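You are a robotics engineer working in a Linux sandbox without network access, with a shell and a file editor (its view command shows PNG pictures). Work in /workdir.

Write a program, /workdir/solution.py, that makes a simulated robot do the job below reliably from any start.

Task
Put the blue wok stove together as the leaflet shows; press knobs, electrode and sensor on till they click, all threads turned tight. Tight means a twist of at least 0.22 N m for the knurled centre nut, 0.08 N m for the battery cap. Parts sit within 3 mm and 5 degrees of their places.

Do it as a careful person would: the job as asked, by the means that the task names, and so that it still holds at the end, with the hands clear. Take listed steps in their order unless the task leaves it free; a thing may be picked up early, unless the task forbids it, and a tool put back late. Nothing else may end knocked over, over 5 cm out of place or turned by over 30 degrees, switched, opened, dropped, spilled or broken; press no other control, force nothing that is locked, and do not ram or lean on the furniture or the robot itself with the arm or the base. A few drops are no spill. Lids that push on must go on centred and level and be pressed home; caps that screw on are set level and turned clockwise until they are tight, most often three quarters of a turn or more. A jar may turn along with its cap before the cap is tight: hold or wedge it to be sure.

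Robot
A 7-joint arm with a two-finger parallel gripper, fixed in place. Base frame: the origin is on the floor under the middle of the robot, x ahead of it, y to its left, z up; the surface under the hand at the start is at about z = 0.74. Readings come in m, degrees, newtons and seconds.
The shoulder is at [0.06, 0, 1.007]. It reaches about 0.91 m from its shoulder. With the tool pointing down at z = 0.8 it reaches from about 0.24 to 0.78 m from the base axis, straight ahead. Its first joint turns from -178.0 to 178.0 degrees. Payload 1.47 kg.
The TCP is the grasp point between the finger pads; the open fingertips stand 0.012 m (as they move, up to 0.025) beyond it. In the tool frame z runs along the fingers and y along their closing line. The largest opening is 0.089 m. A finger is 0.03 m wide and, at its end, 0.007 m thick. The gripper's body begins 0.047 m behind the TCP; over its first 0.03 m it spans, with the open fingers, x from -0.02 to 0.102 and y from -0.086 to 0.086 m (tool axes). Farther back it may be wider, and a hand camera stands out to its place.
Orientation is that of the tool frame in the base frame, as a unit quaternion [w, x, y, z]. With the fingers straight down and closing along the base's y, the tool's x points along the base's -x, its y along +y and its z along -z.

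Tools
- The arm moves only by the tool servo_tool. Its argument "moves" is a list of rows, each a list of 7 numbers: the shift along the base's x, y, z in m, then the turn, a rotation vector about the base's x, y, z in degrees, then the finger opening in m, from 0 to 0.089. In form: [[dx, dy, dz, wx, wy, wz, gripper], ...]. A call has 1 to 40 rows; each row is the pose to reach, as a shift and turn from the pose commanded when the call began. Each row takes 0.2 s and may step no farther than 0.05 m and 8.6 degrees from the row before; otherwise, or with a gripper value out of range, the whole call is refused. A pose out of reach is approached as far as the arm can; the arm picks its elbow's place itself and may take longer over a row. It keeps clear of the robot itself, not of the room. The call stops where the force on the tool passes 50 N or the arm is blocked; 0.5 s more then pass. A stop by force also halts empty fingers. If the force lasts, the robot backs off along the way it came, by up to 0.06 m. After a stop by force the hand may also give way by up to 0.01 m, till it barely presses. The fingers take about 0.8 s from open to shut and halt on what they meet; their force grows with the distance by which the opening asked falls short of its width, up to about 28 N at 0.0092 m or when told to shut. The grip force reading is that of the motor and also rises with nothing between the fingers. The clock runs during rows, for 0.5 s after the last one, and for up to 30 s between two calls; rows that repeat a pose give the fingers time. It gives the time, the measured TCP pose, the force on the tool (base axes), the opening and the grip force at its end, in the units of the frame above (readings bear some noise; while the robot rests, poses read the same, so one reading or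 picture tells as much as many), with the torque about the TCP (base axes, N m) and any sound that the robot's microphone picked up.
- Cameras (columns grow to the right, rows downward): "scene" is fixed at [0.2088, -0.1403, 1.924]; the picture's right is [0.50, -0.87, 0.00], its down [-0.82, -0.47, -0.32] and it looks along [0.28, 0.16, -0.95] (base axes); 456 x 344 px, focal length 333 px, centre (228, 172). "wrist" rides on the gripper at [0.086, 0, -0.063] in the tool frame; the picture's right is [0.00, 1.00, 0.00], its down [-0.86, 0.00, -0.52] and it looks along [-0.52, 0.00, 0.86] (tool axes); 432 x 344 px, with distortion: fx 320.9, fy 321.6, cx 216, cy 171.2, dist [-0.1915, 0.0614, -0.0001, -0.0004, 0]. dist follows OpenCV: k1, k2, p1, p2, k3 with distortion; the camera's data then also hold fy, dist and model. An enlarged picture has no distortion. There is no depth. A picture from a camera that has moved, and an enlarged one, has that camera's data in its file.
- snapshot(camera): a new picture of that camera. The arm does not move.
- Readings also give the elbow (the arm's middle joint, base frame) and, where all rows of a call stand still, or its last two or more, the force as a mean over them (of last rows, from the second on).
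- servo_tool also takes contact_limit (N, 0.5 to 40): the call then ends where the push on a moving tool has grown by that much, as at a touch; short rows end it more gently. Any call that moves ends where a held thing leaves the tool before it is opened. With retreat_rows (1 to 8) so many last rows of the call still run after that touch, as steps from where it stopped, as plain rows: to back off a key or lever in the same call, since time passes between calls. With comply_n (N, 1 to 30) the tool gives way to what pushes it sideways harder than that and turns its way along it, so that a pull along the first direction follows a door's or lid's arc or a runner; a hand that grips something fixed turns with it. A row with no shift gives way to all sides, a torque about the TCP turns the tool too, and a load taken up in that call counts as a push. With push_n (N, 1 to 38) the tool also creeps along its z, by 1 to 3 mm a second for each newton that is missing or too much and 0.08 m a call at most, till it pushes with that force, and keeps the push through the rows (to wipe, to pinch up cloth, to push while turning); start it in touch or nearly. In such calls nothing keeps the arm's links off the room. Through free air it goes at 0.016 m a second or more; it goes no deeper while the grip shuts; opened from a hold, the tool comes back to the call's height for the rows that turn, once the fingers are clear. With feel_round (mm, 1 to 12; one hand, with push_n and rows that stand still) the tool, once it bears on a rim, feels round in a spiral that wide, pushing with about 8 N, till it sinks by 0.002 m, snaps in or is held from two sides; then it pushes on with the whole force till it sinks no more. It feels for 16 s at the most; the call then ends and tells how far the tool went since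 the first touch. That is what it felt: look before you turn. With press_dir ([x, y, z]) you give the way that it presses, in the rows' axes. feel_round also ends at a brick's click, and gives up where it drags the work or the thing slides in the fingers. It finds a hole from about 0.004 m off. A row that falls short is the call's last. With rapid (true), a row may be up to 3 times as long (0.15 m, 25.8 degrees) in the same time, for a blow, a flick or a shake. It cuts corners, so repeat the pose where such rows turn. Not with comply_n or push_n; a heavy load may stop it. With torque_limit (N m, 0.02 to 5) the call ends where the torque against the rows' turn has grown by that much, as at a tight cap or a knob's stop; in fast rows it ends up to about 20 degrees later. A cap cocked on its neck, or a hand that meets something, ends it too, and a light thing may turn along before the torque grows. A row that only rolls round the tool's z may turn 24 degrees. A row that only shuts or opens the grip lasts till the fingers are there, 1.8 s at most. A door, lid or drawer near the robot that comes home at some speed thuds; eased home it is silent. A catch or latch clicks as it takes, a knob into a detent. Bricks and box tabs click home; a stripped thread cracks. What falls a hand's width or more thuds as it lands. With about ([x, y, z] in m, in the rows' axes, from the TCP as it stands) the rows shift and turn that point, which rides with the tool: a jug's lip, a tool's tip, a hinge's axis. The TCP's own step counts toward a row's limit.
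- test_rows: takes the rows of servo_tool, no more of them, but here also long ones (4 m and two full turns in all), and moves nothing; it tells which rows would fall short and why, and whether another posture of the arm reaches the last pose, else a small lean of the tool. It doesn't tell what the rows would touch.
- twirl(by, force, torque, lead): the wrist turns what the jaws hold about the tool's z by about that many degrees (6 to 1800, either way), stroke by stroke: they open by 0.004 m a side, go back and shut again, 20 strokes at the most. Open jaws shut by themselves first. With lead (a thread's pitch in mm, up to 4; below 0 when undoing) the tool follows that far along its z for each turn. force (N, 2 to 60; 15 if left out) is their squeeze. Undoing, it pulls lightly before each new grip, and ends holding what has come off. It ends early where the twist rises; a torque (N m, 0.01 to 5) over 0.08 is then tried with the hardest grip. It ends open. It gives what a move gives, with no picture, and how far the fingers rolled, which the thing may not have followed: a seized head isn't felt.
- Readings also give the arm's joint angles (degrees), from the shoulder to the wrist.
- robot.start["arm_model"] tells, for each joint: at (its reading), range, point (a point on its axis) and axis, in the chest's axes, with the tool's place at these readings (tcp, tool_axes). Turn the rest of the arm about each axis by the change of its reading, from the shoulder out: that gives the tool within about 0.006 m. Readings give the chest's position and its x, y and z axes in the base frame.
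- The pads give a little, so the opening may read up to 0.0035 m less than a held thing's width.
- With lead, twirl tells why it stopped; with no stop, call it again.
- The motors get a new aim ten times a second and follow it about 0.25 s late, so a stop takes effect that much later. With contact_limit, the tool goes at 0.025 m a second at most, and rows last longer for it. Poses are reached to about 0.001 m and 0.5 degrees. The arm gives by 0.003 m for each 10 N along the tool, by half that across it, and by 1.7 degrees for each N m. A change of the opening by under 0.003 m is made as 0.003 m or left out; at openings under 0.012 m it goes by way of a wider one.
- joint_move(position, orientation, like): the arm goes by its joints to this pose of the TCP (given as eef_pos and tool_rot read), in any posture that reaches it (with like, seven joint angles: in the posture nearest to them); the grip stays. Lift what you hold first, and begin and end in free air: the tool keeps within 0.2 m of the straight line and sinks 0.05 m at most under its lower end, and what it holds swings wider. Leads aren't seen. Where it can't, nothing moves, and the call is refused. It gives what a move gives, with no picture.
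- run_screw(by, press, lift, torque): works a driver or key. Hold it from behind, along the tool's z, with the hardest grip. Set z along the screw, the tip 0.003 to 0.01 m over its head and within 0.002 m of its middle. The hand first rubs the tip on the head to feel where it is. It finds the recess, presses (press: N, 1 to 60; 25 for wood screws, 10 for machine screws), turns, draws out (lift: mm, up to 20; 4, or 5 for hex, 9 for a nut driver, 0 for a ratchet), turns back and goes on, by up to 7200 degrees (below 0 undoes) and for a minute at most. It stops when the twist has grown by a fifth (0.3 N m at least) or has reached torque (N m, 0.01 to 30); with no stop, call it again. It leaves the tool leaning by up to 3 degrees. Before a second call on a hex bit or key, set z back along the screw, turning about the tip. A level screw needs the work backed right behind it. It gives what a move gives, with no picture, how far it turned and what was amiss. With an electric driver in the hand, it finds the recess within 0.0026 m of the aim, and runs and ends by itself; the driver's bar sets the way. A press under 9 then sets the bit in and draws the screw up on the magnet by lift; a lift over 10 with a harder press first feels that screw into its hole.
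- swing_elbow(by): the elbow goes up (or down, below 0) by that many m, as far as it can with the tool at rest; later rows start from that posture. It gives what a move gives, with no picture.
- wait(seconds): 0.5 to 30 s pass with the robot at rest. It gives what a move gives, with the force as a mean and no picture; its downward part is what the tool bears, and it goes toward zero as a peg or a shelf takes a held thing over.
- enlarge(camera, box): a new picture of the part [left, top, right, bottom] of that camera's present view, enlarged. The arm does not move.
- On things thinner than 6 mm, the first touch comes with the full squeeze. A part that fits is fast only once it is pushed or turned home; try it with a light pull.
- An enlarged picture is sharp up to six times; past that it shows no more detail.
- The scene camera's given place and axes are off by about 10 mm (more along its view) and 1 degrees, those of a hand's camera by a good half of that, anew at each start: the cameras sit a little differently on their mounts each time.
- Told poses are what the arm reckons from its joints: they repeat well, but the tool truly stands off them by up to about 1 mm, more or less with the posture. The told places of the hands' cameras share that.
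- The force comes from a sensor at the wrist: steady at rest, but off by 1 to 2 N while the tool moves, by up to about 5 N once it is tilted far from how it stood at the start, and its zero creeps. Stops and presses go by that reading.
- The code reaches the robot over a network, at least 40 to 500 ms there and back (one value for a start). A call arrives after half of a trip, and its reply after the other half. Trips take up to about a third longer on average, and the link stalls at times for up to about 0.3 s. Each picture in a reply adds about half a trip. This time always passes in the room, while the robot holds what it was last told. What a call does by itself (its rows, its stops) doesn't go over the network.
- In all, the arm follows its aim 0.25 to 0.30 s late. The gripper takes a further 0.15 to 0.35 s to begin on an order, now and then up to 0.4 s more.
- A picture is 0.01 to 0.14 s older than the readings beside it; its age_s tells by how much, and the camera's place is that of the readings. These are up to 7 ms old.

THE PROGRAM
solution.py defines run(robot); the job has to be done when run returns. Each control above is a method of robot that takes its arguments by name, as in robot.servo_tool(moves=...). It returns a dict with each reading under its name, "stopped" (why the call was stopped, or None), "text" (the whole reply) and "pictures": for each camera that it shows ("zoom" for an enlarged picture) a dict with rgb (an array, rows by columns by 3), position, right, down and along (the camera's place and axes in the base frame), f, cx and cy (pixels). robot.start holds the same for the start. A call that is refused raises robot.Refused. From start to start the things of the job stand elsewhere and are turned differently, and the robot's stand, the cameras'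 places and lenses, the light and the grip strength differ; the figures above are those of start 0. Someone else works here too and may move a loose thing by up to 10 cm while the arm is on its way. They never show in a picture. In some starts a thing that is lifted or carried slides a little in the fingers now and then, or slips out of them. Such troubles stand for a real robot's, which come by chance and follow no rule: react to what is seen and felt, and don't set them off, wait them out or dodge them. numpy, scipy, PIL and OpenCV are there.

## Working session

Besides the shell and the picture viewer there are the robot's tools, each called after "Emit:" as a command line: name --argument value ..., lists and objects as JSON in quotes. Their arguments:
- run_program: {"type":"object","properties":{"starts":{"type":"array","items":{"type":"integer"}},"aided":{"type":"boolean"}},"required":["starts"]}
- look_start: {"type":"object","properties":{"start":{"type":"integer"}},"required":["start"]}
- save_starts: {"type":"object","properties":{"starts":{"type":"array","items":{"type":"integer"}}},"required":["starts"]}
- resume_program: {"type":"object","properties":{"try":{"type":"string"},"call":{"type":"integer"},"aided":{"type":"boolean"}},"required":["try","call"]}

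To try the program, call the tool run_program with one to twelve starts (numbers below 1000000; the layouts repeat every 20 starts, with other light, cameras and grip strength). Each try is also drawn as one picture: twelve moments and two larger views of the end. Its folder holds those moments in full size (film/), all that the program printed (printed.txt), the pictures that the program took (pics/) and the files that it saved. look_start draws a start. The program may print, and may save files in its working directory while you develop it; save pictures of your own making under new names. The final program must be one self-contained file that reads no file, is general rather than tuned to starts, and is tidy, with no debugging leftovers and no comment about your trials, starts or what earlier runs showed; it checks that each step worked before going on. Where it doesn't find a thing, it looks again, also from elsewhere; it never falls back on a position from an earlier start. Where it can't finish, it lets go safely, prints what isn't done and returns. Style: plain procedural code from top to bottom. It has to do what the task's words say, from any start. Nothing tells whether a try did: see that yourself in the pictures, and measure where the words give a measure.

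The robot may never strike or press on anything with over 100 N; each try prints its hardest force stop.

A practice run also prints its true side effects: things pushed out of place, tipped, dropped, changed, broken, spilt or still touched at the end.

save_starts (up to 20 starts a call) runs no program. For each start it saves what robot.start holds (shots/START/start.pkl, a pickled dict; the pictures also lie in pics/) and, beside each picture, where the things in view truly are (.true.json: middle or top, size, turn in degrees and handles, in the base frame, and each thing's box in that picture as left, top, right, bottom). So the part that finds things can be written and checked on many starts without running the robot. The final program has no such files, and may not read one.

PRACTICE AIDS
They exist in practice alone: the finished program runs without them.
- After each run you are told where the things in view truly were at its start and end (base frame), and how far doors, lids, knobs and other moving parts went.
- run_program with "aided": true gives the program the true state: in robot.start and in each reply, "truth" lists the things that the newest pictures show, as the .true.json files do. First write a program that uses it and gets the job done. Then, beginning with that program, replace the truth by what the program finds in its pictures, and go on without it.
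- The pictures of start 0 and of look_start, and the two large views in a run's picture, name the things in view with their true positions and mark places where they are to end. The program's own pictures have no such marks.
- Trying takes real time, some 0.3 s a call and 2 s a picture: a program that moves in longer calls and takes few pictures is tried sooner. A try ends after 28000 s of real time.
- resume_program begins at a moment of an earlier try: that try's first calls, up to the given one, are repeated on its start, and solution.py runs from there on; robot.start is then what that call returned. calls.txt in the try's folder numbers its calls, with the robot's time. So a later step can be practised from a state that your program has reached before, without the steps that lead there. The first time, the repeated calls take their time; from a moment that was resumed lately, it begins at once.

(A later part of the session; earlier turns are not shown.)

```bash
cd /workdir && cat src/p5_job.py | head -420
```

```text
# ---------------------------------------------------------------------------------------------
# The parts, and how to hold them
# ---------------------------------------------------------------------------------------------

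def part(seat, entry, band, width, wall=0.0, play=6.0, touch=8.0, give=0.0):
    """How a kind of part is handled.

    seat, entry: the height of its foot when it is home, and when it first meets the stove.
    band, width: between which heights over its foot it is gripped, and how wide it is there.
    wall: how far from its axis that is, for a part that is held by its wall.
    play: how much wider the fingers open.
    touch: the force in N that ends its way down.  give: how far it then is still to be driven.
    """
    return SimpleNamespace(seat=seat, entry=entry, band=band, width=width, wall=wall, play=play,
                           touch=touch, give=give)


PARTS = {
    "pan": part(46, 104, (5, 18), 5.6, wall=63, touch=4),
    "collar": part(49, 104, (3, 18), 30),
    "burner": part(67, 104, (17, 28), 35.5),
    "nut": part(95, 104, (3, 14), 33.6, play=9, give=8),
    "large ring": part(79, 116, (6, 26), 16.8, wall=52.6, touch=5),
    "small ring": part(83, 116, (8, 20), 56, play=4),
    "burner cap": part(109, 116, (2.5, 13), 42),
    "electrode": part(52.3, 64, (22, 42), 13, give=1.5),
    "sensor": part(52.3, 64, (22, 42), 13, give=1.5),
    "shield": part(40, 108, (34, 60), 5.5, wall=94.85, touch=4),
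    "support": part(40, 66, (72, 100), 6, touch=5),
    "battery": part(40, 72, (35, 50), 14.4),
    "battery cap": part(64, 90, (14, 31), 29.6, play=9, give=4),
    "knob": part(47, 60, (4, 19), 33.4, touch=16),
}
TIGHT = {"nut": 0.32, "battery cap": 0.13}
PITCH = 2.0
SUPPORT_POISE = -7.0
STROKE = 110
ATTEMPTS = 10
LEANS = (0, 7, -7, 14, -14, 20, -20, 26, -26, 32, -32, 38, 44, 50)
SHIFTS = (0, 6, -6, 10, -10)


def spec_of(name):
    return PARTS[kind_of(name)]


def is_flat(name):
    return kind_of(name) == "support"


def leaflet_order():
    """The parts in the leaflet's order, each with its place on the stove."""
    order = [(name, pose()) for name in ("pan", "collar", "burner", "nut", "large ring",
                                         "small ring", "burner cap")]
    order += [(name, pose((*place, 0))) for name, place in SOCKETS.items()]
    order += [("shield", pose()), *zip(names_of("support"), SLOTS)]
    order += [(name, pose((*TUBE, 0))) for name in ("battery", "battery cap")]
    order += [(name, pose((*place, 0))) for name, place in zip(names_of("knob"), VALVES)]
    return {name: raised(place, spec_of(name).seat) for name, place in order}


PLACES = leaflet_order()


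def seat_of(name):
    return state.things["stove"].frame @ PLACES[name]


def grip_on(spec, lean, side, shift, cant):
    """The hand's pose in the frame of a part that it holds; no finger goes under the band."""
    middle, angle = np.mean(spec.band), np.radians(lean)
    depth = (middle - spec.band[0] - 16 * abs(np.sin(angle))) / np.cos(angle)
    height = middle + (spec.width / 2 + 7) * abs(np.sin(np.radians(cant)))
    return (pose((shift, side * spec.wall, height), axes=hand_axes(0, lean) @ turn([cant, 0, 0]))
            @ pose((0, 0, depth - fingertips(spec.width))))


def pick_opening(spec):
    return spec.width + 14


def rise_over(name):
    """How far the hand must rise from its grip on a part to be clear of it."""
    return state.things[name].form.height - spec_of(name).band[0] + 25


def cloud_near(frame, without):
    cloud = cloud_without(without)
    return cloud[length(cloud[:, :2] - frame[:2, 3]) < 270]


def awkwardness(hand, opening, rise, cloud):
    """A cost for coming down to a pose from a height over it; infinite if that cannot be done."""
    if not (reachable(hand) and reachable(raised(hand, rise))):
        return np.inf
    gap = min(clearance(raised(hand, height), opening, cloud) for height in (0, 30))
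    if gap < 0.7:
        return np.inf
    roll = abs(wrist_roll(hand) - 180)
    stretch = max(0, 15 - spare_reach(raised(hand, rise + 30)))
    return 20 / min(gap, 16) + roll / 120 + max(0, roll - 140) / 5 + stretch / 5


def grips_for(spec, cants):
    """The ways to hold a part, each with a cost for leaning and for a small hold, cheapest first."""
    grips = []
    sides, shifts = ((1, -1), [0]) if spec.wall else ([0], SHIFTS)
    for lean, side, shift, cant in grid(LEANS, sides, shifts, cants):
        grip = grip_on(spec, lean, side, shift, cant)
        x, _, z = apply(inverse(grip), grid([0], [0], np.arange(*spec.band, 0.5))).T
        purchase = 0.5 * np.sum((np.abs(x) < 14.5) & (z < fingertips(spec.width)))
        if purchase >= 4:
            grips.append((abs(lean) / 4 + abs(shift) / 4 + abs(cant) + 20 / purchase, grip))
    return sorted(grips, key=lambda item: item[0])


def plan(name, seat, square=False, cants=(0,)):
    """The best hand poses for taking a part and for putting it at a seat, or None."""
    thing, spec = state.things[name], spec_of(name)
    near_thing, near_seat = cloud_near(thing.frame, name), cloud_near(seat, name)
    spins = [pose(yaw=yaw) for yaw in range(0, 360, 5)]
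    if is_flat(name):
        spins = [pose((SUPPORT_POISE, 0, 0), yaw) for yaw in (0, 180)]
    best, best_cost = None, np.inf
    for cost, grip in grips_for(spec, cants)[:1 if square else None]:
        if cost + 5 > best_cost:
            break
        picks, puts = ([frame @ spin @ grip for spin in spins] for frame in (thing.frame, seat))
        pick_costs = np.array([awkwardness(hand, pick_opening(spec), rise_over(name), near_thing) for hand in picks])
        if np.isinf(pick_costs).all():
            continue
        put_costs = [awkwardness(hand, spec.width + spec.play, spec.entry - spec.seat + 25, near_seat)
                     for hand in puts]
        if square:
            put_costs = np.mean([np.roll(put_costs, n) for n in range(STROKE // 5 + 1)], 0)
        costs = cost + pick_costs[:, None] + put_costs
        if is_flat(name):
            costs[~np.eye(2, dtype=bool)] = np.inf
        if costs.min() < best_cost:
            i, j = np.unravel_index(costs.argmin(), costs.shape)
            best, best_cost = (picks[i], puts[j]), costs.min()
            info = (round(np.degrees(np.arcsin(-grip[0, 2]))), np.sign(grip[1, 3]), round(apply(inverse(grip), [0, 0, np.mean(spec.band)])[0]), round(wrist_roll(picks[i])), round(wrist_roll(puts[j])), round(clearance(picks[i], pick_opening(spec), near_thing), 1), round(clearance(puts[j], spec.width + spec.play, near_seat), 1))  #DBG
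    trace('  plan', name, best and [float(x) for x in info], round(best_cost, 1))  #DBG
    return best


def free_spots(name):
    """Poses on the table for a part to stand at, first those most clear and in easy reach."""
    thing = state.things[name]
    places = grid(spread(700, 15), spread(700, 15)) + SHOULDER[:2]
    table_top = cv2.convexHull(state.first_places)
    places = places[[cv2.pointPolygonTest(table_top, tuple(place), False) > 0 for place in places]]
    room = cKDTree(cloud_without(name)[:, :2]).query(places)[0] - thing.form.radius
    costs = (3 * np.maximum(90 - room, 0) + np.abs(length(places - SHOULDER[:2]) - 450) / 2
             + length(places - thing.frame[:2, 3]) / 10)
    return [pose((*place, TABLE)) for place in places[np.argsort(costs)[:150]]]


# ---------------------------------------------------------------------------------------------
# Picking up and putting down
# ---------------------------------------------------------------------------------------------

def look_at(name, margin=10.0):
    thing = state.things[name]
    return look(apply(thing.frame, thing.form.hull), margin)


def lose_sight_of(name):
    """Forget where a thing is, but keep where to look for it first."""
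    state.last_seen = state.things.pop(name).frame[:3, 3]
    trace('  LOST', name, state.last_seen, peek(name))  #DBG


def go_beside(name, frame):
    """Bring the camera to where it sees the face of a support."""
    middle = apply(frame, state.things[name].form.middle)
    hand = min((viewpoint(middle, 230, heading(frame[:3, 0]) + side, 0) for side in (90, -90)),
               key=lambda hand: abs(wrist_roll(hand) - 180) - 2 * min(0, spare_reach(hand)))
    travel(within_reach(hand))


def inspect(name, seat):
    """Measure how a part stands at a seat, where it may lean or be held up; tells if it is there."""
    thing, flat = state.things[name], is_flat(name)
    thing.frame = seat
    shot = look_at(name, 14)
    others = neighbours(name, seat)
    if flat:
        guesses = [seat @ step([0, 0, 0, 0, angle, 0]) for angle in spread(15, 1)]
        shifts = grid(spread(5, 1), spread(2, 1), range(0, 16, 2)) @ seat[:3, :3].T
    else:
        guesses, shifts = [seat], grid(spread(2, 1), spread(2, 1), np.arange(-3, 10, 0.5))
    thing.frame = fit(thing.form, best_pose(thing.form, guesses, [shot], others, shifts), [shot],
                      (2, 2, 0, 2, 2, 1) if flat else (2, 2, 2, 2, 2, 0), others)
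    score = agreement(thing.form, thing.frame, [shot], others)[0]
    trace('  ended' if length((seat - seat_of(name))[:3, 3]) < 5 else '  side', apply(thing.frame, thing.form.middle) - apply(seat, thing.form.middle), round(tilt(thing.frame), 1), round(score, 2), truth_gap(name, thing.frame))  #DBG
    keep(shot, name + ' ended', [(thing.form, thing.frame)])  #DBG
    return score > 0.25


def take_hold(name, hand):
    """Come down on a part, see exactly where it is, and shut the fingers on it."""
    thing, spec = state.things[name], spec_of(name)
    grip = inverse(thing.frame) @ hand
    state.asked = pick_opening(spec)
    if is_flat(name) and tilt(thing.frame) < 1:
        go_beside(name, thing.frame)
        if not inspect(name, thing.frame):
            return False
    if not travel(raised(thing.frame @ grip, rise_over(name))):
        return False
    shot = look_at(name)
    others = neighbours(name, thing.frame)
    if is_flat(name):
        frame = fit(thing.form, thing.frame, [shot], (0, 2, 0, 0, 0, 2), others)
    else:
        yaws = spread(12, 3) if has_toppled(thing.frame) else (0,)
        frame, _ = settle(thing.form, thing.frame, [shot], others, 5, 0.7, yaws)
    score = agreement(thing.form, frame, [shot], others)[0]
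    trace('  hover', vec(inverse(thing.frame) @ frame)[[0, 1, 5]], round(score, 2), truth_gap(name, frame))  #DBG
    keep(shot, name + ' hover', [(thing.form, frame)])  #DBG
    if score < 0.3:
        return False
    thing.frame, hand = frame, frame @ grip
    move_exactly(raised(hand, rise_over(name) - 20))
    move(hand, 4, contact_limit=7)
    trace('  down', vec(inverse(hand) @ state.hand), state.force)  #DBG
    if arrived(hand, 3):
        state.slipped = False
        set_opening(0)
        state.shut_on = state.opening
        trace('  shut', round(state.opening, 1), state.force)  #DBG
        if holding() and abs(state.opening - spec.width) < 4:
            return True
    let_go(name)
    return False


def let_go(name, play=None):
    spec = spec_of(name)
    set_opening(max(spec.width, state.opening if holding() else 0) + (play or spec.play))
    move(within_reach(raised(state.hand, rise_over(name))), 10)


def pads():
    return state.hand @ pose((0, 0, 15))


def grasp(name, hand):
    """Take hold of a part, and note how it sits in the fingers."""
    if not take_hold(name, hand):
        lose_sight_of(name)
        return False
    thing = state.things[name]
    state.taken_from = thing.frame
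    if is_flat(name):
        in_hand = inverse(state.hand) @ thing.frame
        side = np.sign(in_hand[1, 1])
        up = in_hand[:3, 2] * [1, 0, 1] / length(in_hand[[0, 2], 2])
        state.in_hand = pose(in_hand[:3, 3] * [1, 0, 1], axes=np.c_[np.cross([0, side, 0], up), [0, side, 0], up])
    else:
        shot = look_at(name)
        others = neighbours(name, thing.frame)
        thing.frame, _ = settle(thing.form, thing.frame, [shot], others, 8 if spec_of(name).wall else 2, 0.5)
        state.in_hand = inverse(state.hand) @ thing.frame
        seen, score = fit_held(name, shot, thing.frame)
        state.seen_in_hand = inverse(state.hand) @ seen
        trace('  held', vec(inverse(state.taken_from) @ thing.frame)[:2], 'free', vec(state.seen_in_hand @ inverse(state.in_hand)), round(score, 2))  #DBG
        keep(shot, name + ' held', [(thing.form, thing.frame)])  #DBG
    return True


def comes_free(height, force):
    """Lift what is held, unless it is fast; then the hand goes back to where it was."""
    begin = state.hand
    stopped = move(raised(begin, height), height / 7, contact_limit=force)["stopped"]
    fast = holding() and bool(stopped or state.hand[2, 3] < begin[2, 3] + height / 2)
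    if fast:
        trace('  fast after', round(state.hand[2, 3] - begin[2, 3], 1), state.force)  #DBG
        move(begin, 2, contact_limit=force + 5)
    return not fast


def still_held(name):
    """Whether a part is still between the fingers."""
    state.things[name].frame = state.hand @ state.in_hand
    if not holding():
        lose_sight_of(name)
    return holding()


def fit_held(name, shot, guess):
    """The pose near a guess, and its agreement, of a part that can slide between the pads."""
    form = state.things[name].form
    others = neighbours(name, guess)
    frame = fit(form, guess, [shot], (3, 1, 3, 1, 3, 1), others, pads(), reaches=(8, 5, 3, 2))
    return frame, float(agreement(form, frame, [shot], others)[0])


def measure_slide(name, view):
    """See how far a part has slid in the fingers since it was last looked at."""
    thing = state.things[name]
    before = state.hand @ state.seen_in_hand
    swung = [pads() @ step([0, 0, 0, 0, angle, 0]) @ inverse(pads()) @ before for angle in spread(12, 3)]
    shifts = grid(spread(7, 0.7), [0], np.arange(-4, 15, 0.7)) @ state.hand[:3, :3].T
    thing.frame = best_pose(thing.form, swung, [view], neighbours(name, before), shifts)
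    shot = look(np.vstack([apply(frame, thing.form.hull) for frame in (before, thing.frame)]), 8)
    unmoved, slid = fit_held(name, shot, before), fit_held(name, shot, thing.frame)
    seen = slid[0] if slid[1] > 1.1 * unmoved[1] + 0.02 else unmoved[0]
    slide = inverse(state.hand) @ seen @ inverse(state.seen_in_hand)
    if length((seen - before)[:3, 3]) > 0.8 or length(turn_between(before, seen)) > 0.8:
        state.in_hand, state.seen_in_hand = slide @ state.in_hand, slide @ state.seen_in_hand
    thing.frame = state.hand @ state.in_hand
    trace('  slide', vec(pose((0, 0, -15)) @ slide @ pose((0, 0, 15))), round(unmoved[1], 2), round(slid[1], 2), truth_gap(name, thing.frame))  #DBG
    keep(shot, name + ' carried', [(thing.form, seen)])  #DBG


def stove_from_here(view):
    """The stove's pose as a picture from close by shows it, or None if it has been moved."""
    stove = state.things["stove"]
    others = neighbours("stove", stove.frame)
    frame = best_pose(stove.form, [stove.frame], [view], others, grid(spread(2, 0.5), spread(2, 0.5), [0]))
    frame = fit(stove.form, frame, [view], (1, 1, 0, 0, 0, 0.1), others, pose(state.hand[:3, 3]))
    shifts = grid(spread(105, 3), spread(105, 3), [0])
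    scores = agreement(stove.form, frame, [view], others, shifts)
    here, elsewhere = scores[length(shifts) < 1].max(), scores[length(shifts) > 5].max()
    trace('  stove', vec(inverse(stove.frame) @ frame)[[0, 1, 5]], round(here, 2), round(here / elsewhere, 2))  #DBG
    keep(view, 'stove', [(stove.form, frame)])  #DBG
    state.stove_moved = here < 1.2 * elsewhere
    return None if state.stove_moved else frame


def feeling_pattern(name, seat):
    """The poses round its seat at which a part is tried in turn, if it meets a rim."""
    if is_flat(name):
        return [seat @ pose((x - 1, y, 0)) for y in (0, 2, -2) for x in sorted(spread(15, 3), key=abs)]
    return [seat] * 2 + [pose(radius * towards(hand_yaw(state.hand) + angle)) @ seat
                         for radius in (1.3, 2.6, 3.9) for angle in (0, 180, 90, 270)]


def hand_for(name, seat):
    """The hand's pose that brings a held part to a seat; a round part keeps its turn."""
    if not is_flat(name):
        seat = seat @ pose(yaw=heading((inverse(seat) @ state.hand @ state.in_hand)[:3, 0]))
    return seat @ inverse(state.in_hand)


def off_centre(name):
    """Whether a part sits so askew in the fingers that the wrist cannot turn it on its axis."""
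    middle = apply(state.in_hand, state.things[name].form.middle)
    return length(middle[:2]) > 1.5 or tilt(state.in_hand) < 177.5


def carry(name, hand, depth):
    """Take a held part to where it hangs over a seat that lies some depth down."""
    arrived_there = travel(raised(hand, depth + (36 if is_flat(name) else 22)), name)
    return still_held(name) and arrived_there


def lower(name, seat, depth, give=0.0):
    """Let a held part down to a seat, trying all round it if the part meets a rim.

    The camera sees only the edge of a held support and cannot tell how far it has slid, so that
    counts as seated as soon as its foot is surely under the rim.
    """
    unseen_slide, slack = (28, depth - 2) if is_flat(name) else (0, 2.5)
    for attempt, aim in enumerate(feeling_pattern(name, seat)):
        if attempt and not is_flat(name):
            measure_slide(name, look())
        hand = hand_for(name, aim)
        move_exactly(raised(hand, depth + 3 + unseen_slide))
        for _ in range(2):
            if not holding() or state.hand[2, 3] < hand[2, 3] + give + 2.5:
                break
            move(raised(hand, -4), 2, contact_limit=spec_of(name).touch)
        height = state.hand[2, 3] - hand[2, 3] - give
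        trace('  lowered', np.round((inverse(seat) @ aim)[:3, 3], 1) + 0.0, vec(inverse(hand) @ state.hand)[:2], round(height, 1), state.force)  #DBG
        if not still_held(name):
            return False
        if height < slack:
            return True
        move(raised(state.hand, hand[2, 3] + depth + 6 + unseen_slide - state.hand[2, 3]), 5)
    return False


def set_down(name, seat, hand):
    """Put a held part on the table or back in its stand, and let go of it."""
    in_stand = seat[2, 3] > TABLE + 4 and not has_toppled(seat)
    if not (grip_unchanged() and carry(name, hand, 22 if in_stand else 6)):
        if holding():
            ease_down(name, hand)
        return
    if not is_flat(name):
        measure_slide(name, look())
    if not (in_stand and lower(name, seat, 22, spec_of(name).give)) and holding():
        hand = hand_for(name, seat)
        move_exactly(raised(hand, max(10, state.hand[2, 3] - hand[2, 3] - 18)))
        move(raised(hand, -4), 2, contact_limit=spec_of(name).touch)
    if name in state.things and still_held(name):
        let_go(name)
        remember(name, seat)


def ease_down(name, hand):
    """Lower a part that hangs askew in the fingers until it touches, and let go of it there."""
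    trace('  EASE DOWN', state.opening)  #DBG
    hanging = 2 * state.things[name].form.radius
    if length((state.hand - hand)[:2, 3]) > 10:
        state.in_hand, state.shut_on = pose((0, 0, hanging)) @ state.in_hand, state.opening
        travel(raised(hand, hanging + 20), name)
    move(raised(state.hand, hand[2, 3] - state.hand[2, 3]), 5, contact_limit=10)
    state.things[name].frame = hand @ state.in_hand
    let_go(name, play=25)
    lose_sight_of(name)


def transfer(name, seat, pick, put):
    """Take a part with the hand at one pose, and set it down at a seat with the hand at another."""
    if grasp(name, pick):
```

```bash
cd /workdir && cat src/p5_job.py | sed -n 420,660p
```

```text
    if grasp(name, pick):
        if not comes_free(35, 15):
            let_go(name)
        elif still_held(name):
            set_down(name, seat, put)


def bring_nearer(name):
    """Move a part to where the hand can take it squarely."""
    spot = free_spots(name)[0]
    hands = plan(name, spot, cants=(0, 3, -3, 5, -5))
    if hands:
        transfer(name, spot, *hands)


def hand_on_table(name, frame, side, lean):
    """The hand's pose on a toppled part, with the fingertips' lowest point just over the table."""
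    spec, hand = spec_of(name), pose(axes=hand_axes(heading(frame[:3, 2]) + side, lean))
    x, y, _ = apply(frame, [0, 0, np.mean(spec.band)])
    lowest = apply(hand, [-16 * np.sign(lean), 0, fingertips(spec.width)])
    return pose([x, y, TABLE + 1.5] - lowest) @ hand


def stand_up(name):
    """Stand a toppled part up, with the hand leaning in over its top from the robot's side.

    A part that does not lie right for this is first laid down so that it does.
    """
    frame, spots, cloud = state.things[name].frame, free_spots(name), cloud_without(name)

    def cost(*hands):
        return sum(awkwardness(hand, pick_opening(spec_of(name)), 45, cloud) for hand in hands)

    def best_way(picks, seats):
        ways = [(seat, pick, seat @ inverse(frame) @ pick) for pick in picks for seat in seats]
        way = min(ways, key=lambda way: cost(*way[1:]))
        return way if np.isfinite(cost(*way[1:])) else None

    way = None
    if abs(wrap(heading(frame[:3, 2]) - bearing(frame[:3, 3]))) > 150:
        upright = seat_of(name) if name in SOCKETS else spots[0]
        way = best_way([hand_on_table(name, frame, 0, lean) for lean in (45, 51, 57)],
                       [upright @ pose(yaw=yaw) for yaw in range(0, 360, 10)])
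    if way is None:
        laid = [pose((*spot[:2, 3], 0), bearing(spot[:3, 3]) + 180) @ on_its_side(name) for spot in spots]
        way = best_way([hand_on_table(name, frame, side, lean) for side in (0, 180) for lean in (0, 15, -15, 30)],
                       [min(laid, key=lambda seat: cost(hand_on_table(name, seat, 0, 51)))])
    trace('  STAND UP', way and (round(tilt(way[0])), way[0][:2, 3], round(180 - tilt(way[1])), round(cost(*way[1:]), 1)), round(wrap(heading(frame[:3, 2]) - bearing(frame[:3, 3]))))  #DBG
    if way:
        transfer(name, *way)


# ---------------------------------------------------------------------------------------------
# Fitting and fastening
# ---------------------------------------------------------------------------------------------

def put_on_stove(name, hand):
    """Set a held part on its place; it is still held afterwards, unless it has slipped out."""
    spec = spec_of(name)
    depth = spec.entry - spec.seat
    if not carry(name, hand, depth):
        return False
    view = look()
    stove = stove_from_here(view)
    if stove is None:
        return False
    if not is_flat(name):
        measure_slide(name, view)
    if name in TIGHT and off_centre(name):
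        return False
    return lower(name, stove @ PLACES[name], depth, spec.give)


def push_till_click(forces):
    """Push straight down, harder each time, until the part clicks home."""
    for attempt, force in enumerate(forces):
        if not state.clicked:
            if attempt:
                move(raised(state.hand, 2))
            move(raised(state.hand, -24), 0.7 if attempt else 1.5, contact_limit=force)
            trace('  pushed', force, round(state.hand[2, 3] - TABLE, 1), state.force)  #DBG
    return state.clicked


def upright_hands(place, opening):
    """The poses all round of a hand that points straight down with its fingertips at a place."""
    return [raised(pose(place, yaw, DOWN), fingertips(opening)) for yaw in range(0, 360, 5)]


def press_knob(name):
    """Press a knob home with the tips of the shut fingers."""
    thing = state.things[name]
    cloud = cloud_near(thing.frame, name)
    hand = min(upright_hands(apply(thing.frame, [0, 0, thing.form.height]), 0),
               key=lambda hand: awkwardness(raised(hand, -3), 0, 30, cloud))
    set_opening(0)
    return travel(raised(hand, 8)) and push_till_click((36, 40))


def start_thread(name):
    """Turn a held nut or cap under a light push, until a pull shows that its thread has taken."""
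    begin = state.hand
    for _ in range(3):
        move(state.hand @ pose(yaw=STROKE), push_n=4, torque_limit=TIGHT[name])
        trace('  started', round(state.hand[2, 3] - begin[2, 3], 1), round(wrap(hand_yaw(begin) - hand_yaw(state.hand))), state.force, state.reply['stopped'])  #DBG
        if not comes_free(7, 9):
            return True
        move_exactly(raised(begin, 2))
    return False


def screw_tight(name):
    """Turn a held nut or cap clockwise, stroke by stroke, until it twice resists the full twist."""
    spec, begin = spec_of(name), state.hand
    if not start_thread(name):
        return False
    begin = raised(begin, state.hand[2, 3] - begin[2, 3])
    left = max(0, apply(state.hand, state.in_hand[:3, 3])[2] - seat_of(name)[2, 3])
    turned_by, stops = 0.0, 0
    for _ in range(round(360 * spec.give / PITCH / STROKE) + 8):
        set_opening(spec.width + spec.play)
        move_exactly(raised(begin, -min(PITCH * turned_by / 360, left)))
        reply = note(state.robot.twirl(by=STROKE, force=20, torque=TIGHT[name], lead=PITCH))
        turned_by += wrap(hand_yaw(begin) - hand_yaw(state.hand))
        stops = stops + 1 if "torque" in (reply["stopped"] or "") else 0
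        if stops == 2:
            break
    set_opening(spec.width + spec.play)
    trace('  screwed', round(turned_by + STROKE), stops, round(left, 1))  #DBG
    return stops == 2


def sits_right(name):
    """Look at a part that has been let go, and tell whether it is at its place."""
    thing = state.things[name]
    if is_flat(name):
        go_beside(name, seat_of(name))
    stove = stove_from_here(look())
    seat = seat_of(name) if stove is None else stove @ PLACES[name]
    if not inspect(name, seat):
        lose_sight_of(name)
        return False
    gap = apply(thing.frame, thing.form.middle) - apply(seat, thing.form.middle)
    return length(gap[:2]) < 2.7 and abs(gap[2]) < 3 and tilt(thing.frame) < (2 if is_flat(name) else 3.5)


def fasten(name):
    """Let go of a part that has been put on, after making it fast in its own way."""
    state.clicked = False
    if name in TIGHT:
        fast = screw_tight(name)
    else:
        fast = name not in SOCKETS or push_till_click((25, 35))
    if not fast and holding():
        return False
    let_go(name)
    if kind_of(name) == "knob":
        fast = press_knob(name)
        move(raised(state.hand, 25), 10)
        set_opening(60)
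    if fast and (name in SOCKETS or kind_of(name) == "knob"):
        state.things[name].frame = seat_of(name)
        return True
    return sits_right(name) and fast


def fit_part(name):
    """One attempt at taking a part, putting it on the stove and fastening it there."""
    if (state.stove_moved and not find_stove_again()) or not locate(name):
        return False
    if has_toppled(state.things[name].frame):
        stand_up(name)
        return False
    hands = plan(name, seat_of(name), square=name in TIGHT)
    if hands is None:
        bring_nearer(name)
        return False
    if not grasp(name, hands[0]):
        return False
    if comes_free(35, 15):
        placed = still_held(name) and put_on_stove(name, hands[1])
    else:
        placed = length((state.taken_from - seat_of(name))[:2, 3]) < 4
    if placed and fasten(name):
        return True
    if holding() and grip_unchanged() and not comes_free(35, 15):
        let_go(name)
    elif name in state.things and state.asked == 0 and still_held(name):
        set_down(name, state.taken_from, hands[0])
    return False


def assemble():
    """Fit the parts in the leaflet's order, as far as that succeeds."""
    for name in PLACES:
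        trace('==', name, state.reply['clock'])  #DBG
        if not any(fit_part(name) for _ in range(ATTEMPTS)):
            return
        state.fitted.append(name)


def withdraw():
    """Put down whatever is still held, and take the hand clear."""
    if holding():
        move(raised(state.hand, TABLE + 25 - state.hand[2, 3]), 5, contact_limit=8)
        set_opening(state.opening + 8)
    rise_clear()


def start_up(robot):
    state.robot, state.things, state.fitted = robot, {}, []
    state.offset, state.calibration, state.asked = np.zeros(3), np.eye(4), WIDE_OPEN
    state.last_seen = None
    state.stove_moved = state.clicked = state.slipped = False
    wrist = robot.start["pictures"]["wrist"]
    state.picture_size, state.focal = np.array(wrist["rgb"].shape[1::-1], float), wrist["f"]
    note(robot.start)


def run(robot):
    start_up(robot)
    try:
        if look_over_table():
            assemble()
    except robot.Refused as refusal:
        print("The robot refused a call:", refusal)
    withdraw()
    undone = [name for name in PLACES if name not in state.fitted]
    print("Not done: " + ", ".join(undone) if undone else "The stove is put together.")
    finale()  #DBG
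```

```bash
cd /workdir && cat src/p4_survey.py; cat tmp/exp4.py; cat src/dbg.py
```

```text
# ---------------------------------------------------------------------------------------------
# Finding the things, and how the camera sits on the hand
# ---------------------------------------------------------------------------------------------

FOUND = 0.35
ALL_ROUND = np.arange(0, 360, 8)
ON_TABLE = pose((0, 0, TABLE))
LOOSE_KINDS = ["shield", "pan", "burner", "large ring", "small ring", "knob", "nut", "collar",
               "battery", "burner cap", "battery cap"]
COPIES = {"knob": 3, "support": 4}


def names_of(kind):
    return [f"{kind} {n + 1}" for n in range(COPIES[kind])] if kind in COPIES else [kind]


def kind_of(name):
    return name.rstrip(" 0123456789")


def has_toppled(frame):
    return tilt(frame) > 45


def remember(name, frame):
    kind = f"lying {name}" if name in SLENDER and has_toppled(frame) else kind_of(name)
    state.things[name] = SimpleNamespace(form=SHAPES[kind], frame=frame)


def neighbours(name, frame):
    """The other known things that may hide some of a thing at a pose."""
    radius = SHAPES[kind_of(name)].radius
    return [(thing.form, thing.frame) for key, thing in state.things.items()
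            if key not in (name, "leaflet")
            and length((thing.frame - frame)[:2, 3]) < thing.form.radius + radius + 110]


def from_above(place, distance=580):
    """Four pictures of the table round a place, or none if the arm cannot get there."""
    angle = bearing(place)
    if not swing(viewpoint([*place[:2], TABLE], distance, angle + 180, 31.2)):
        return []
    return quarter_pictures()


def table_bearing():
    """The direction of the blue things in the scene camera's picture."""
    picture = state.robot.snapshot(camera="scene")["pictures"]["scene"]
    shot = new_shot(picture, np.eye(4), wood_tint([picture]))
    places = grid(spread(900, 8), spread(900, 8), [TABLE])
    places = places[np.abs(length(places[:, :2] - SHOULDER[:2]) - 525) < 275]
    places = places[in_picture(shot, project(shot, places))]
    blue = places[sample(shot.paints[BLUE], project(shot, places)[:, None])[:, 0] > 128]
    return float(np.median([bearing(place) for place in blue])) if len(blue) else 0.0


def survey(middle, turns=(-54, -18, 18, 54), radius=520):
    """Sets of pictures from a row of places over the table."""
    views = [from_above(SHOULDER + radius * towards(middle + angle)) for angle in turns]
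    return [view for view in views if view]


def stove_in(shots, guess):
    """The stove's pose as one view shows it, free to lean and rise, and its agreement."""
    form = SHAPES["stove"]
    frame, _ = settle(form, guess, shots, (), 24, 3, (-6, -3, 0, 3, 6))
    frame = fit(form, frame, shots, (10, 10, 15, 1, 1, 2), reaches=(12, 8, 4))
    return frame, float(agreement(form, frame, shots)[0])


def find_stove(views):
    """The stove's rough pose in a survey, or None."""
    form = SHAPES["stove"]
    shots = [shot for view in views for shot in view]
    for guess in likely_poses(form, ON_TABLE, ALL_ROUND, shots, 3, SHOULDER, 850):
        view = min(views, key=lambda view: length((view[0].camera - guess)[:2, 3]))
        frame, score = stove_in(view, guess)
        trace('stove', vec(frame), score)  #DBG
        if score > 0.45:
            return pose((*frame[:2, 3], TABLE), heading(frame[:3, 0]))
    return None


def calibrate(views, guess):
    """Find how the camera sits on the hand from views of the stove; gives the stove's pose."""
    form = SHAPES["stove"]
    corners = grid((-150, 100), (-100, 100), [55])
    seen = []
    for view in views:
        if visible_share(view, form, guess) > 0.7:
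            frame, score = stove_in(view, guess)
            trace('  view', vec(frame), score)  #DBG
            if score > 0.45:
                seen.append((view, apply(inverse(view[0].camera) @ frame, corners)))
    if len(seen) < 3:
        return None

    def misfits(change):
        stove = apply(guess @ step([*change[:2], 0, 0, 0, change[2]]), corners)
        gaps = [apply(view[0].told @ step(change[3:]), points) - stove for view, points in seen]
        return np.r_[np.ravel(gaps), change[3:] / [4, 4, 8, 0.7, 0.7, 0.7]]

    change = least_squares(misfits, np.zeros(9), loss="soft_l1").x
    shots = [shot for view, _ in seen for shot in view]
    for shot in shots:
        shot.camera = shot.told @ step(change[3:])
    frame = fit(form, guess @ step([*change[:2], 0, 0, 0, change[2]]), shots, (5, 5, 0, 0, 0, 2),
                reaches=(6, 4, 3, 2), camera_freedom=(5, 5, 9, 1, 1, 1))
    state.calibration = inverse(shots[0].told) @ shots[0].camera
    for view in views:
        for shot in view:
            shot.camera = shot.told @ state.calibration
    trace('calibrated', change[3:], vec(state.calibration), vec(frame), agreement(form, frame, shots))  #DBG
    return frame if agreement(form, frame, shots)[0] > 0.5 else None


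def visible_share(shots, form, frame):
    points = apply(frame, form.hull[some(len(form.hull), 200)])
    return np.any([visible(shot, points, ()) for shot in shots], 0).mean()


def views_round(stove):
    """Sets of close pictures of the stove from four sides."""
    middle = apply(stove, [-35, 0, 50])
    views = []
    for roll in (45, 135, 225, 315):
        if swing(viewpoint(middle, 310, bearing(middle) + roll, 0)):
            views.append([ready(picture) for picture in quarter_pictures()])
    return views


def unoccupied(name, frame):
    """Whether no other known thing stands where a thing is thought to be."""
    form = SHAPES[kind_of(name)]
    cloud = cloud_without(name)
    cloud = apply(inverse(frame), cloud[cloud[:, 2] < TABLE + 60])
    within = np.abs(cloud - form.middle) < 0.325 * np.ptp(form.hull, axis=0)
    return not within[:, np.abs(frame[2, :3]) < 0.7].all(1).any()


def standing_poses(name, shots):
    """The poses, best first, at which pictures show a thing standing on the table."""
    kind = kind_of(name)
    form = SHAPES[kind]
    yaws = {"rack": ALL_ROUND, "holder": ALL_ROUND[ALL_ROUND < 180]}.get(kind, [0])
    half, spacing = (8, 2) if form.radius < 50 else (12, 3) if len(yaws) > 1 else (24, 3)
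    found = []
    for guess in likely_poses(form, ON_TABLE, yaws, shots, 8 if form.radius < 50 else 5, SHOULDER, 950):
        if unoccupied(name, guess):
            frame, score = settle(form, guess, shots, neighbours(name, guess), half, spacing,
                                  (0,) if len(yaws) == 1 else (-6, -3, 0, 3, 6))
            if score > FOUND and unoccupied(name, frame):
                found.append((score, frame))
                if score > 0.65:
                    break
    trace('  found', name, [(vec(frame)[[0, 1, 5]], round(score, 2)) for score, frame in found])  #DBG
    return [frame for _, frame in sorted(found, key=lambda item: -item[0])]


def on_its_side(name):
    """The pose of a round part that lies on the table with its top towards x."""
    return pose((0, 0, TABLE + SHAPES[name].radius), axes=turn([0, 90, 0]))


def find_toppled(name, shots):
    """See whether pictures show a slender part on its side better than standing."""
    form, best = SHAPES[f"lying {name}"], FOUND
    if name in state.things:
        thing = state.things[name]
        best = agreement(thing.form, thing.frame, shots, neighbours(name, thing.frame))[0]
    for guess in likely_poses(form, on_its_side(name), ALL_ROUND, shots, 4, SHOULDER, 850):
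        if unoccupied(name, guess):
            shot = look(apply(guess, form.hull), 10)
            frame, score = settle(form, guess, [shot], neighbours(name, guess), 10, 1, range(0, 360, 5))
            keep(shot, name + ' toppled', [(form, frame)])  #DBG
            trace('  toppled?', name, apply(frame, form.middle)[:2], round(heading(frame[:3, 2])), round(score, 2), round(best, 2))  #DBG
            if score > best and unoccupied(name, frame):
                best = score
                remember(name, frame)


def find_supports(shots, names):
    """Find which way round the rack stands, and the supports that are in it."""
    rack, form = state.things["rack"], SHAPES["support"]
    ways = []
    for frame in (rack.frame, rack.frame @ pose((-44, 0, 0), 180)):
        found = []
        for place in RACK_PLACES:
            others = [(rack.form, frame)] + [(form, frame @ p) for p in RACK_PLACES if p is not place]
            found.append(settle(form, frame @ place, shots, others, 4, 1.3, (-1.5, 1.5)))
        ways.append((frame, sorted(found, key=lambda item: -item[1])[:len(names)]))
    rack.frame, found = max(ways, key=lambda way: sum(score for _, score in way[1]))
    found.sort(key=lambda item: length(item[0][:2, 3] - SHOULDER[:2]))
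    for name, (frame, score) in zip(names, found):
        trace('  found', name, vec(frame)[[0, 1, 5]], round(score, 2))  #DBG
        if score > 0.25:
            remember(name, frame)


def find_probes(shots, names):
    """Find the holes of the holder in which the electrode and the sensor stand."""
    holder = state.things["holder"]
    for name in names:
        frame, score = max((settle(SHAPES[name], holder.frame @ place, shots, [(holder.form, holder.frame)], 3, 1)
                            for place in HOLDER_PLACES), key=lambda item: item[1])
        trace('  found', name, vec(frame)[[0, 1, 5]], round(score, 2))  #DBG
        if score > 0.3:
            remember(name, frame)


def find_leaflet(shots):
    stove = state.things["stove"].frame[:3, 3]
    form, behind = SHAPES["leaflet"], stove + 270 * towards(bearing(stove))
    for guess in likely_leaflet_poses(shots, bearing(stove) + spread(48, 3), behind, 260):
        frame = fit(form, guess, shots, (20, 20, 0, 0, 0, 5), reaches=(20, 12, 6, 3))
        if agreement(form, frame, shots)[0] > 0.5:
            remember("leaflet", frame)
            trace('  found leaflet', vec(frame)[[0, 1, 5]])  #DBG
            return


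def missing(kind=None):
    """The things, or those of one kind, whose places are not known."""
    return [name for name in ["leaflet", "rack", "holder", *PLACES]
            if name not in state.things and kind in (None, kind_of(name))]


def find_stand(name, kinds, find_contents, shots):
    """Find the rack or the holder, which is known by its contents, and find those."""
    wanted = sum((missing(kind) for kind in kinds), [])
    if name in state.things and wanted:
        find_contents(shots, wanted)
    elif name not in state.things:
        for frame in standing_poses(name, shots):
            remember(name, frame)
            find_contents(shots, wanted)
            if not wanted or any(content in state.things for content in wanted):
                break
            del state.things[name]


def find_things(shots):
    """Search pictures for the things whose places are not known."""
    if missing("leaflet"):
        find_leaflet(shots)
    find_stand("rack", ["support"], find_supports, shots)
    find_stand("holder", SOCKETS, find_probes, shots)
    for kind in LOOSE_KINDS:
        for name in missing(kind):
            for frame in standing_poses(name, shots)[:1]:
                remember(name, frame)


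SURVEYS = (((-54, -18, 18, 54), 520), ((-72, -36, 0, 36, 72), 450), ((-45, -10, 25, 60), 570))


def look_over_table():
    """Find the stove, calibrate the camera on it and find the other things; tells if there is a stove."""
    move(raised(state.hand, max(0, TABLE + 380 - state.hand[2, 3])))
    state.middle = table_bearing()
    views = []
    for turns, radius in SURVEYS:
        pictures = survey(state.middle, turns, radius)
        if not views:
            state.wood = wood_tint(sum(pictures, []))
        views += [[ready(picture) for picture in view] for view in pictures]
        if "stove" not in state.things:
            stove = find_stove(views)
            if stove is not None:
                stove = calibrate(views + views_round(stove), stove)
            if stove is None:
                continue
            remember("stove", stove)
        find_things(sum(views, []))
        if not missing():
            break
    state.first_places = np.float32([thing.frame[:2, 3] for thing in state.things.values()])
    return "stove" in state.things


def forget_what_has_moved(shots):
    """Forget the loose things that pictures should show where they were, but do not."""
    for name, thing in list(state.things.items()):
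        if name not in ("stove", "leaflet", *state.fitted) and visible_share(shots, thing.form, thing.frame) > 0.8:
            frame, score = settle(thing.form, thing.frame, shots, neighbours(name, thing.frame), 3, 1)
            if score < 0.25:
                trace('  MOVED', name, round(score, 2))  #DBG
                del state.things[name]


def shots_over(place):
    """Pictures from high over a place, or from as near to that as the arm gets."""
    radius = np.clip(length(place[:2] - SHOULDER[:2]), 380, 600)
    return [ready(picture) for picture in from_above(SHOULDER + radius * towards(bearing(place)), 520)]


def locate(name):
    """See to it that a part's place is known: look where it was last, then everywhere."""
    if name in state.things:
        return True
    state.asked = WIDE_OPEN
    rise_clear()
    places = [] if state.last_seen is None else [state.last_seen]
    places += [SHOULDER + radius * towards(state.middle + angle) for turns, radius in SURVEYS[:2] for angle in turns]
    for place in places:
        shots = shots_over(place)
        if shots:
            forget_what_has_moved(shots)
            find_things(shots)
            if name in SLENDER:
                find_toppled(name, shots)
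        if name in state.things:
            return True
    raise Stop(name)  #DBG
    return False


def find_stove_again():
    """Find the stove after it has been moved; the parts that are on it have gone along."""
    stove = state.things["stove"]
    state.asked = WIDE_OPEN
    rise_clear()
    shots = shots_over(stove.frame[:3, 3])
    guesses = likely_poses(stove.form, ON_TABLE, ALL_ROUND, shots, 3, stove.frame[:3, 3], 220) if shots else []
    found = [settle(stove.form, guess, shots, [(state.things[name].form, guess @ PLACES[name]) for name in state.fitted],
                    15, 1.5, spread(6, 1.5)) for guess in [stove.frame, *guesses] if shots]
    frame, score = max(found, key=lambda item: item[1], default=(None, 0))
    trace('  STOVE AGAIN', frame is not None and vec(inverse(stove.frame) @ frame)[[0, 1, 5]], score)  #DBG
    if score > FOUND:
        change = frame @ inverse(stove.frame)
        for thing in [stove] + [state.things[name] for name in state.fitted]:
            thing.frame = change @ thing.frame
        state.stove_moved = False
    return not state.stove_moved

def run(robot):
    import traceback
    try:
        start_up(robot); look_over_table()
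        rng = np.random.default_rng(int(abs(state.things['stove'].frame[0, 3]) * 100))
        for name in ['battery', 'sensor', 'electrode']:
            trace('==', name, state.reply['clock'])
            spot = free_spots(name)[0]
            hands = plan(name, spot, cants=(0, 3, -3, 5, -5))
            if hands and grasp(name, hands[0]) and comes_free(35, 15) and still_held(name):
                if name == 'battery':
                    move(raised(state.hand, 30)); 
                else:
                    yaw = bearing(spot[:3, 3]) + 180 + rng.uniform(-100, 100)
                    travel(pose(spot[:3, 3] + [0, 0, 110], axes=hand_axes(yaw, 0)), name)
                    move(pose(spot[:3, 3] + [0, 0, 55], axes=hand_axes(yaw, 58)), 10)
                state.things[name].frame = state.hand @ state.in_hand
                set_opening(60); note(robot.wait(seconds=2)); lose_sight_of(name)
            if not any(fit_part(name) for _ in range(6)): trace('FAILED', name); state.things.pop(name, None); continue
            state.fitted.append(name)
        withdraw()
    except Stop as e: trace('STOP', e)
    except Exception: trace(traceback.format_exc())
    trace('END', state.reply['clock'], 'cpu', round(time.process_time()))
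    pickle.dump(_LOG, open('log.pkl', 'wb'))


# ---- debugging (not part of the final program)
import pickle, time
np.set_printoptions(precision=2, suppress=True, linewidth=200)
_LOG = dict(pictures=[], kept=[], lines=[])
_TRUE = {'wok stove body': 'stove', 'drip pan': 'pan', 'air collar': 'collar', 'burner body': 'burner', 'large flame ring': 'large ring', 'small flame ring': 'small ring', 'burner cap': 'burner cap', 'wind shield': 'shield', 'igniter battery': 'battery', 'pan support': 'support', 'knurled centre nut': 'nut', 'spark electrode': 'electrode', 'flame sensor': 'sensor', 'battery cap': 'battery cap', 'valve knob': 'knob'}
def vec(T): return np.r_[T[:3, 3], Rotation.from_matrix(T[:3, :3]).as_rotvec(degrees=True)]
def trace(*a):
    with open('trace.txt', 'a') as f: print(*a, file=f)
def log_call(r):
    import sys
    f = sys._getframe(2); who = []
    while f and len(who) < 5: who.append(f.f_code.co_name); f = f.f_back
    with open('replies.txt', 'a') as o: print(r['clock'], '<'.join(w for w in who if w not in ('follow', 'move')), np.round(vec(state.hand)[:3] - [0, 0, TABLE], 1), round(hand_yaw(state.hand)), r['ft_force'], r['wrist_torque'], round(state.opening, 1), (r.get('stopped') or '')[:110], file=o)
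def record(picture):
    _LOG['pictures'].append(dict(picture, truth=state.truth, cal=state.calibration, wood=getattr(state, 'wood', None), things={k: t.frame for k, t in state.things.items()}))
def keep(shot, label, things):
    _LOG['kept'].append((len(_LOG['pictures']) - 1, label, [([k for k, v in SHAPES.items() if v is f][0], T) for f, T in things]))
def truth_gap(name, frame):
    mid = apply(frame, SHAPES[kind_of(name)].middle)
    c = [t for t in state.truth or [] if _TRUE.get(t['name']) == kind_of(name)]
    if not c: return ''
    t = min(c, key=lambda t: length(np.array(t['centre']) * 1000 - mid))
    return 'TRUE %s tilt %s z %s' % (np.array(t['centre']) * 1000 - mid, t['tilt'], [round(z * 1000 - TABLE) for z in t['foot_top_z']])
class Stop(Exception): pass
def peek(name):
    if state.truth is None: return ''
    r = state.robot.snapshot(camera='scene')
    return [(np.round(np.array(t['centre']) * 1000 - [0, 0, TABLE]), 'tilt', t['tilt']) for t in r.get('truth') or [] if _TRUE.get(t['name']) == kind_of(name)]
def finale():
    if state.truth is None or 'stove' not in state.things: return
    stove = state.things['stove'].frame
    swing(viewpoint(apply(stove, [-35, 0, 50]), 400, bearing(stove[:3, 3]) + 180, 20))
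    T = {(t['name'], tuple(t['centre'])): t for cam in ('scene', 'wrist') for t in state.robot.snapshot(camera=cam).get('truth') or []}.values()
    c = [np.array(t['centre']) * 1000 for t in T if t['name'] == 'wok stove body'][0]
    frame = pose((*(c + 26 * stove[:3, 0])[:2], TABLE), heading(stove[:3, 0]))
    out = []
    for name, place in PLACES.items():
        mid = apply(frame @ place, SHAPES[kind_of(name)].middle)
        c = [t for t in T if _TRUE.get(t['name']) == kind_of(name)]
        if not c: out.append(name + ':?'); continue
        t = min(c, key=lambda t: length(np.array(t['centre']) * 1000 - mid))
        d = np.array(t['centre']) * 1000 - mid
        if length(d) > 1.9 or t['tilt'] > 1: out.append('%s:%s/%s' % (name, np.round(d, 1).tolist(), t['tilt']))
    trace('FINAL', ' '.join(out))
_run = run
def run(robot):
    import traceback
    try: _run(robot)
    except Stop as e:
        trace('STOP', e); print('STOP', e)
    except Exception:
        trace(traceback.format_exc()); print('CRASH', traceback.format_exc()[-600:])
    finally:
        trace('END', state.reply['clock'], 'cpu', round(time.process_time()))
        pickle.dump(_LOG, open('log.pkl', 'wb'))
```

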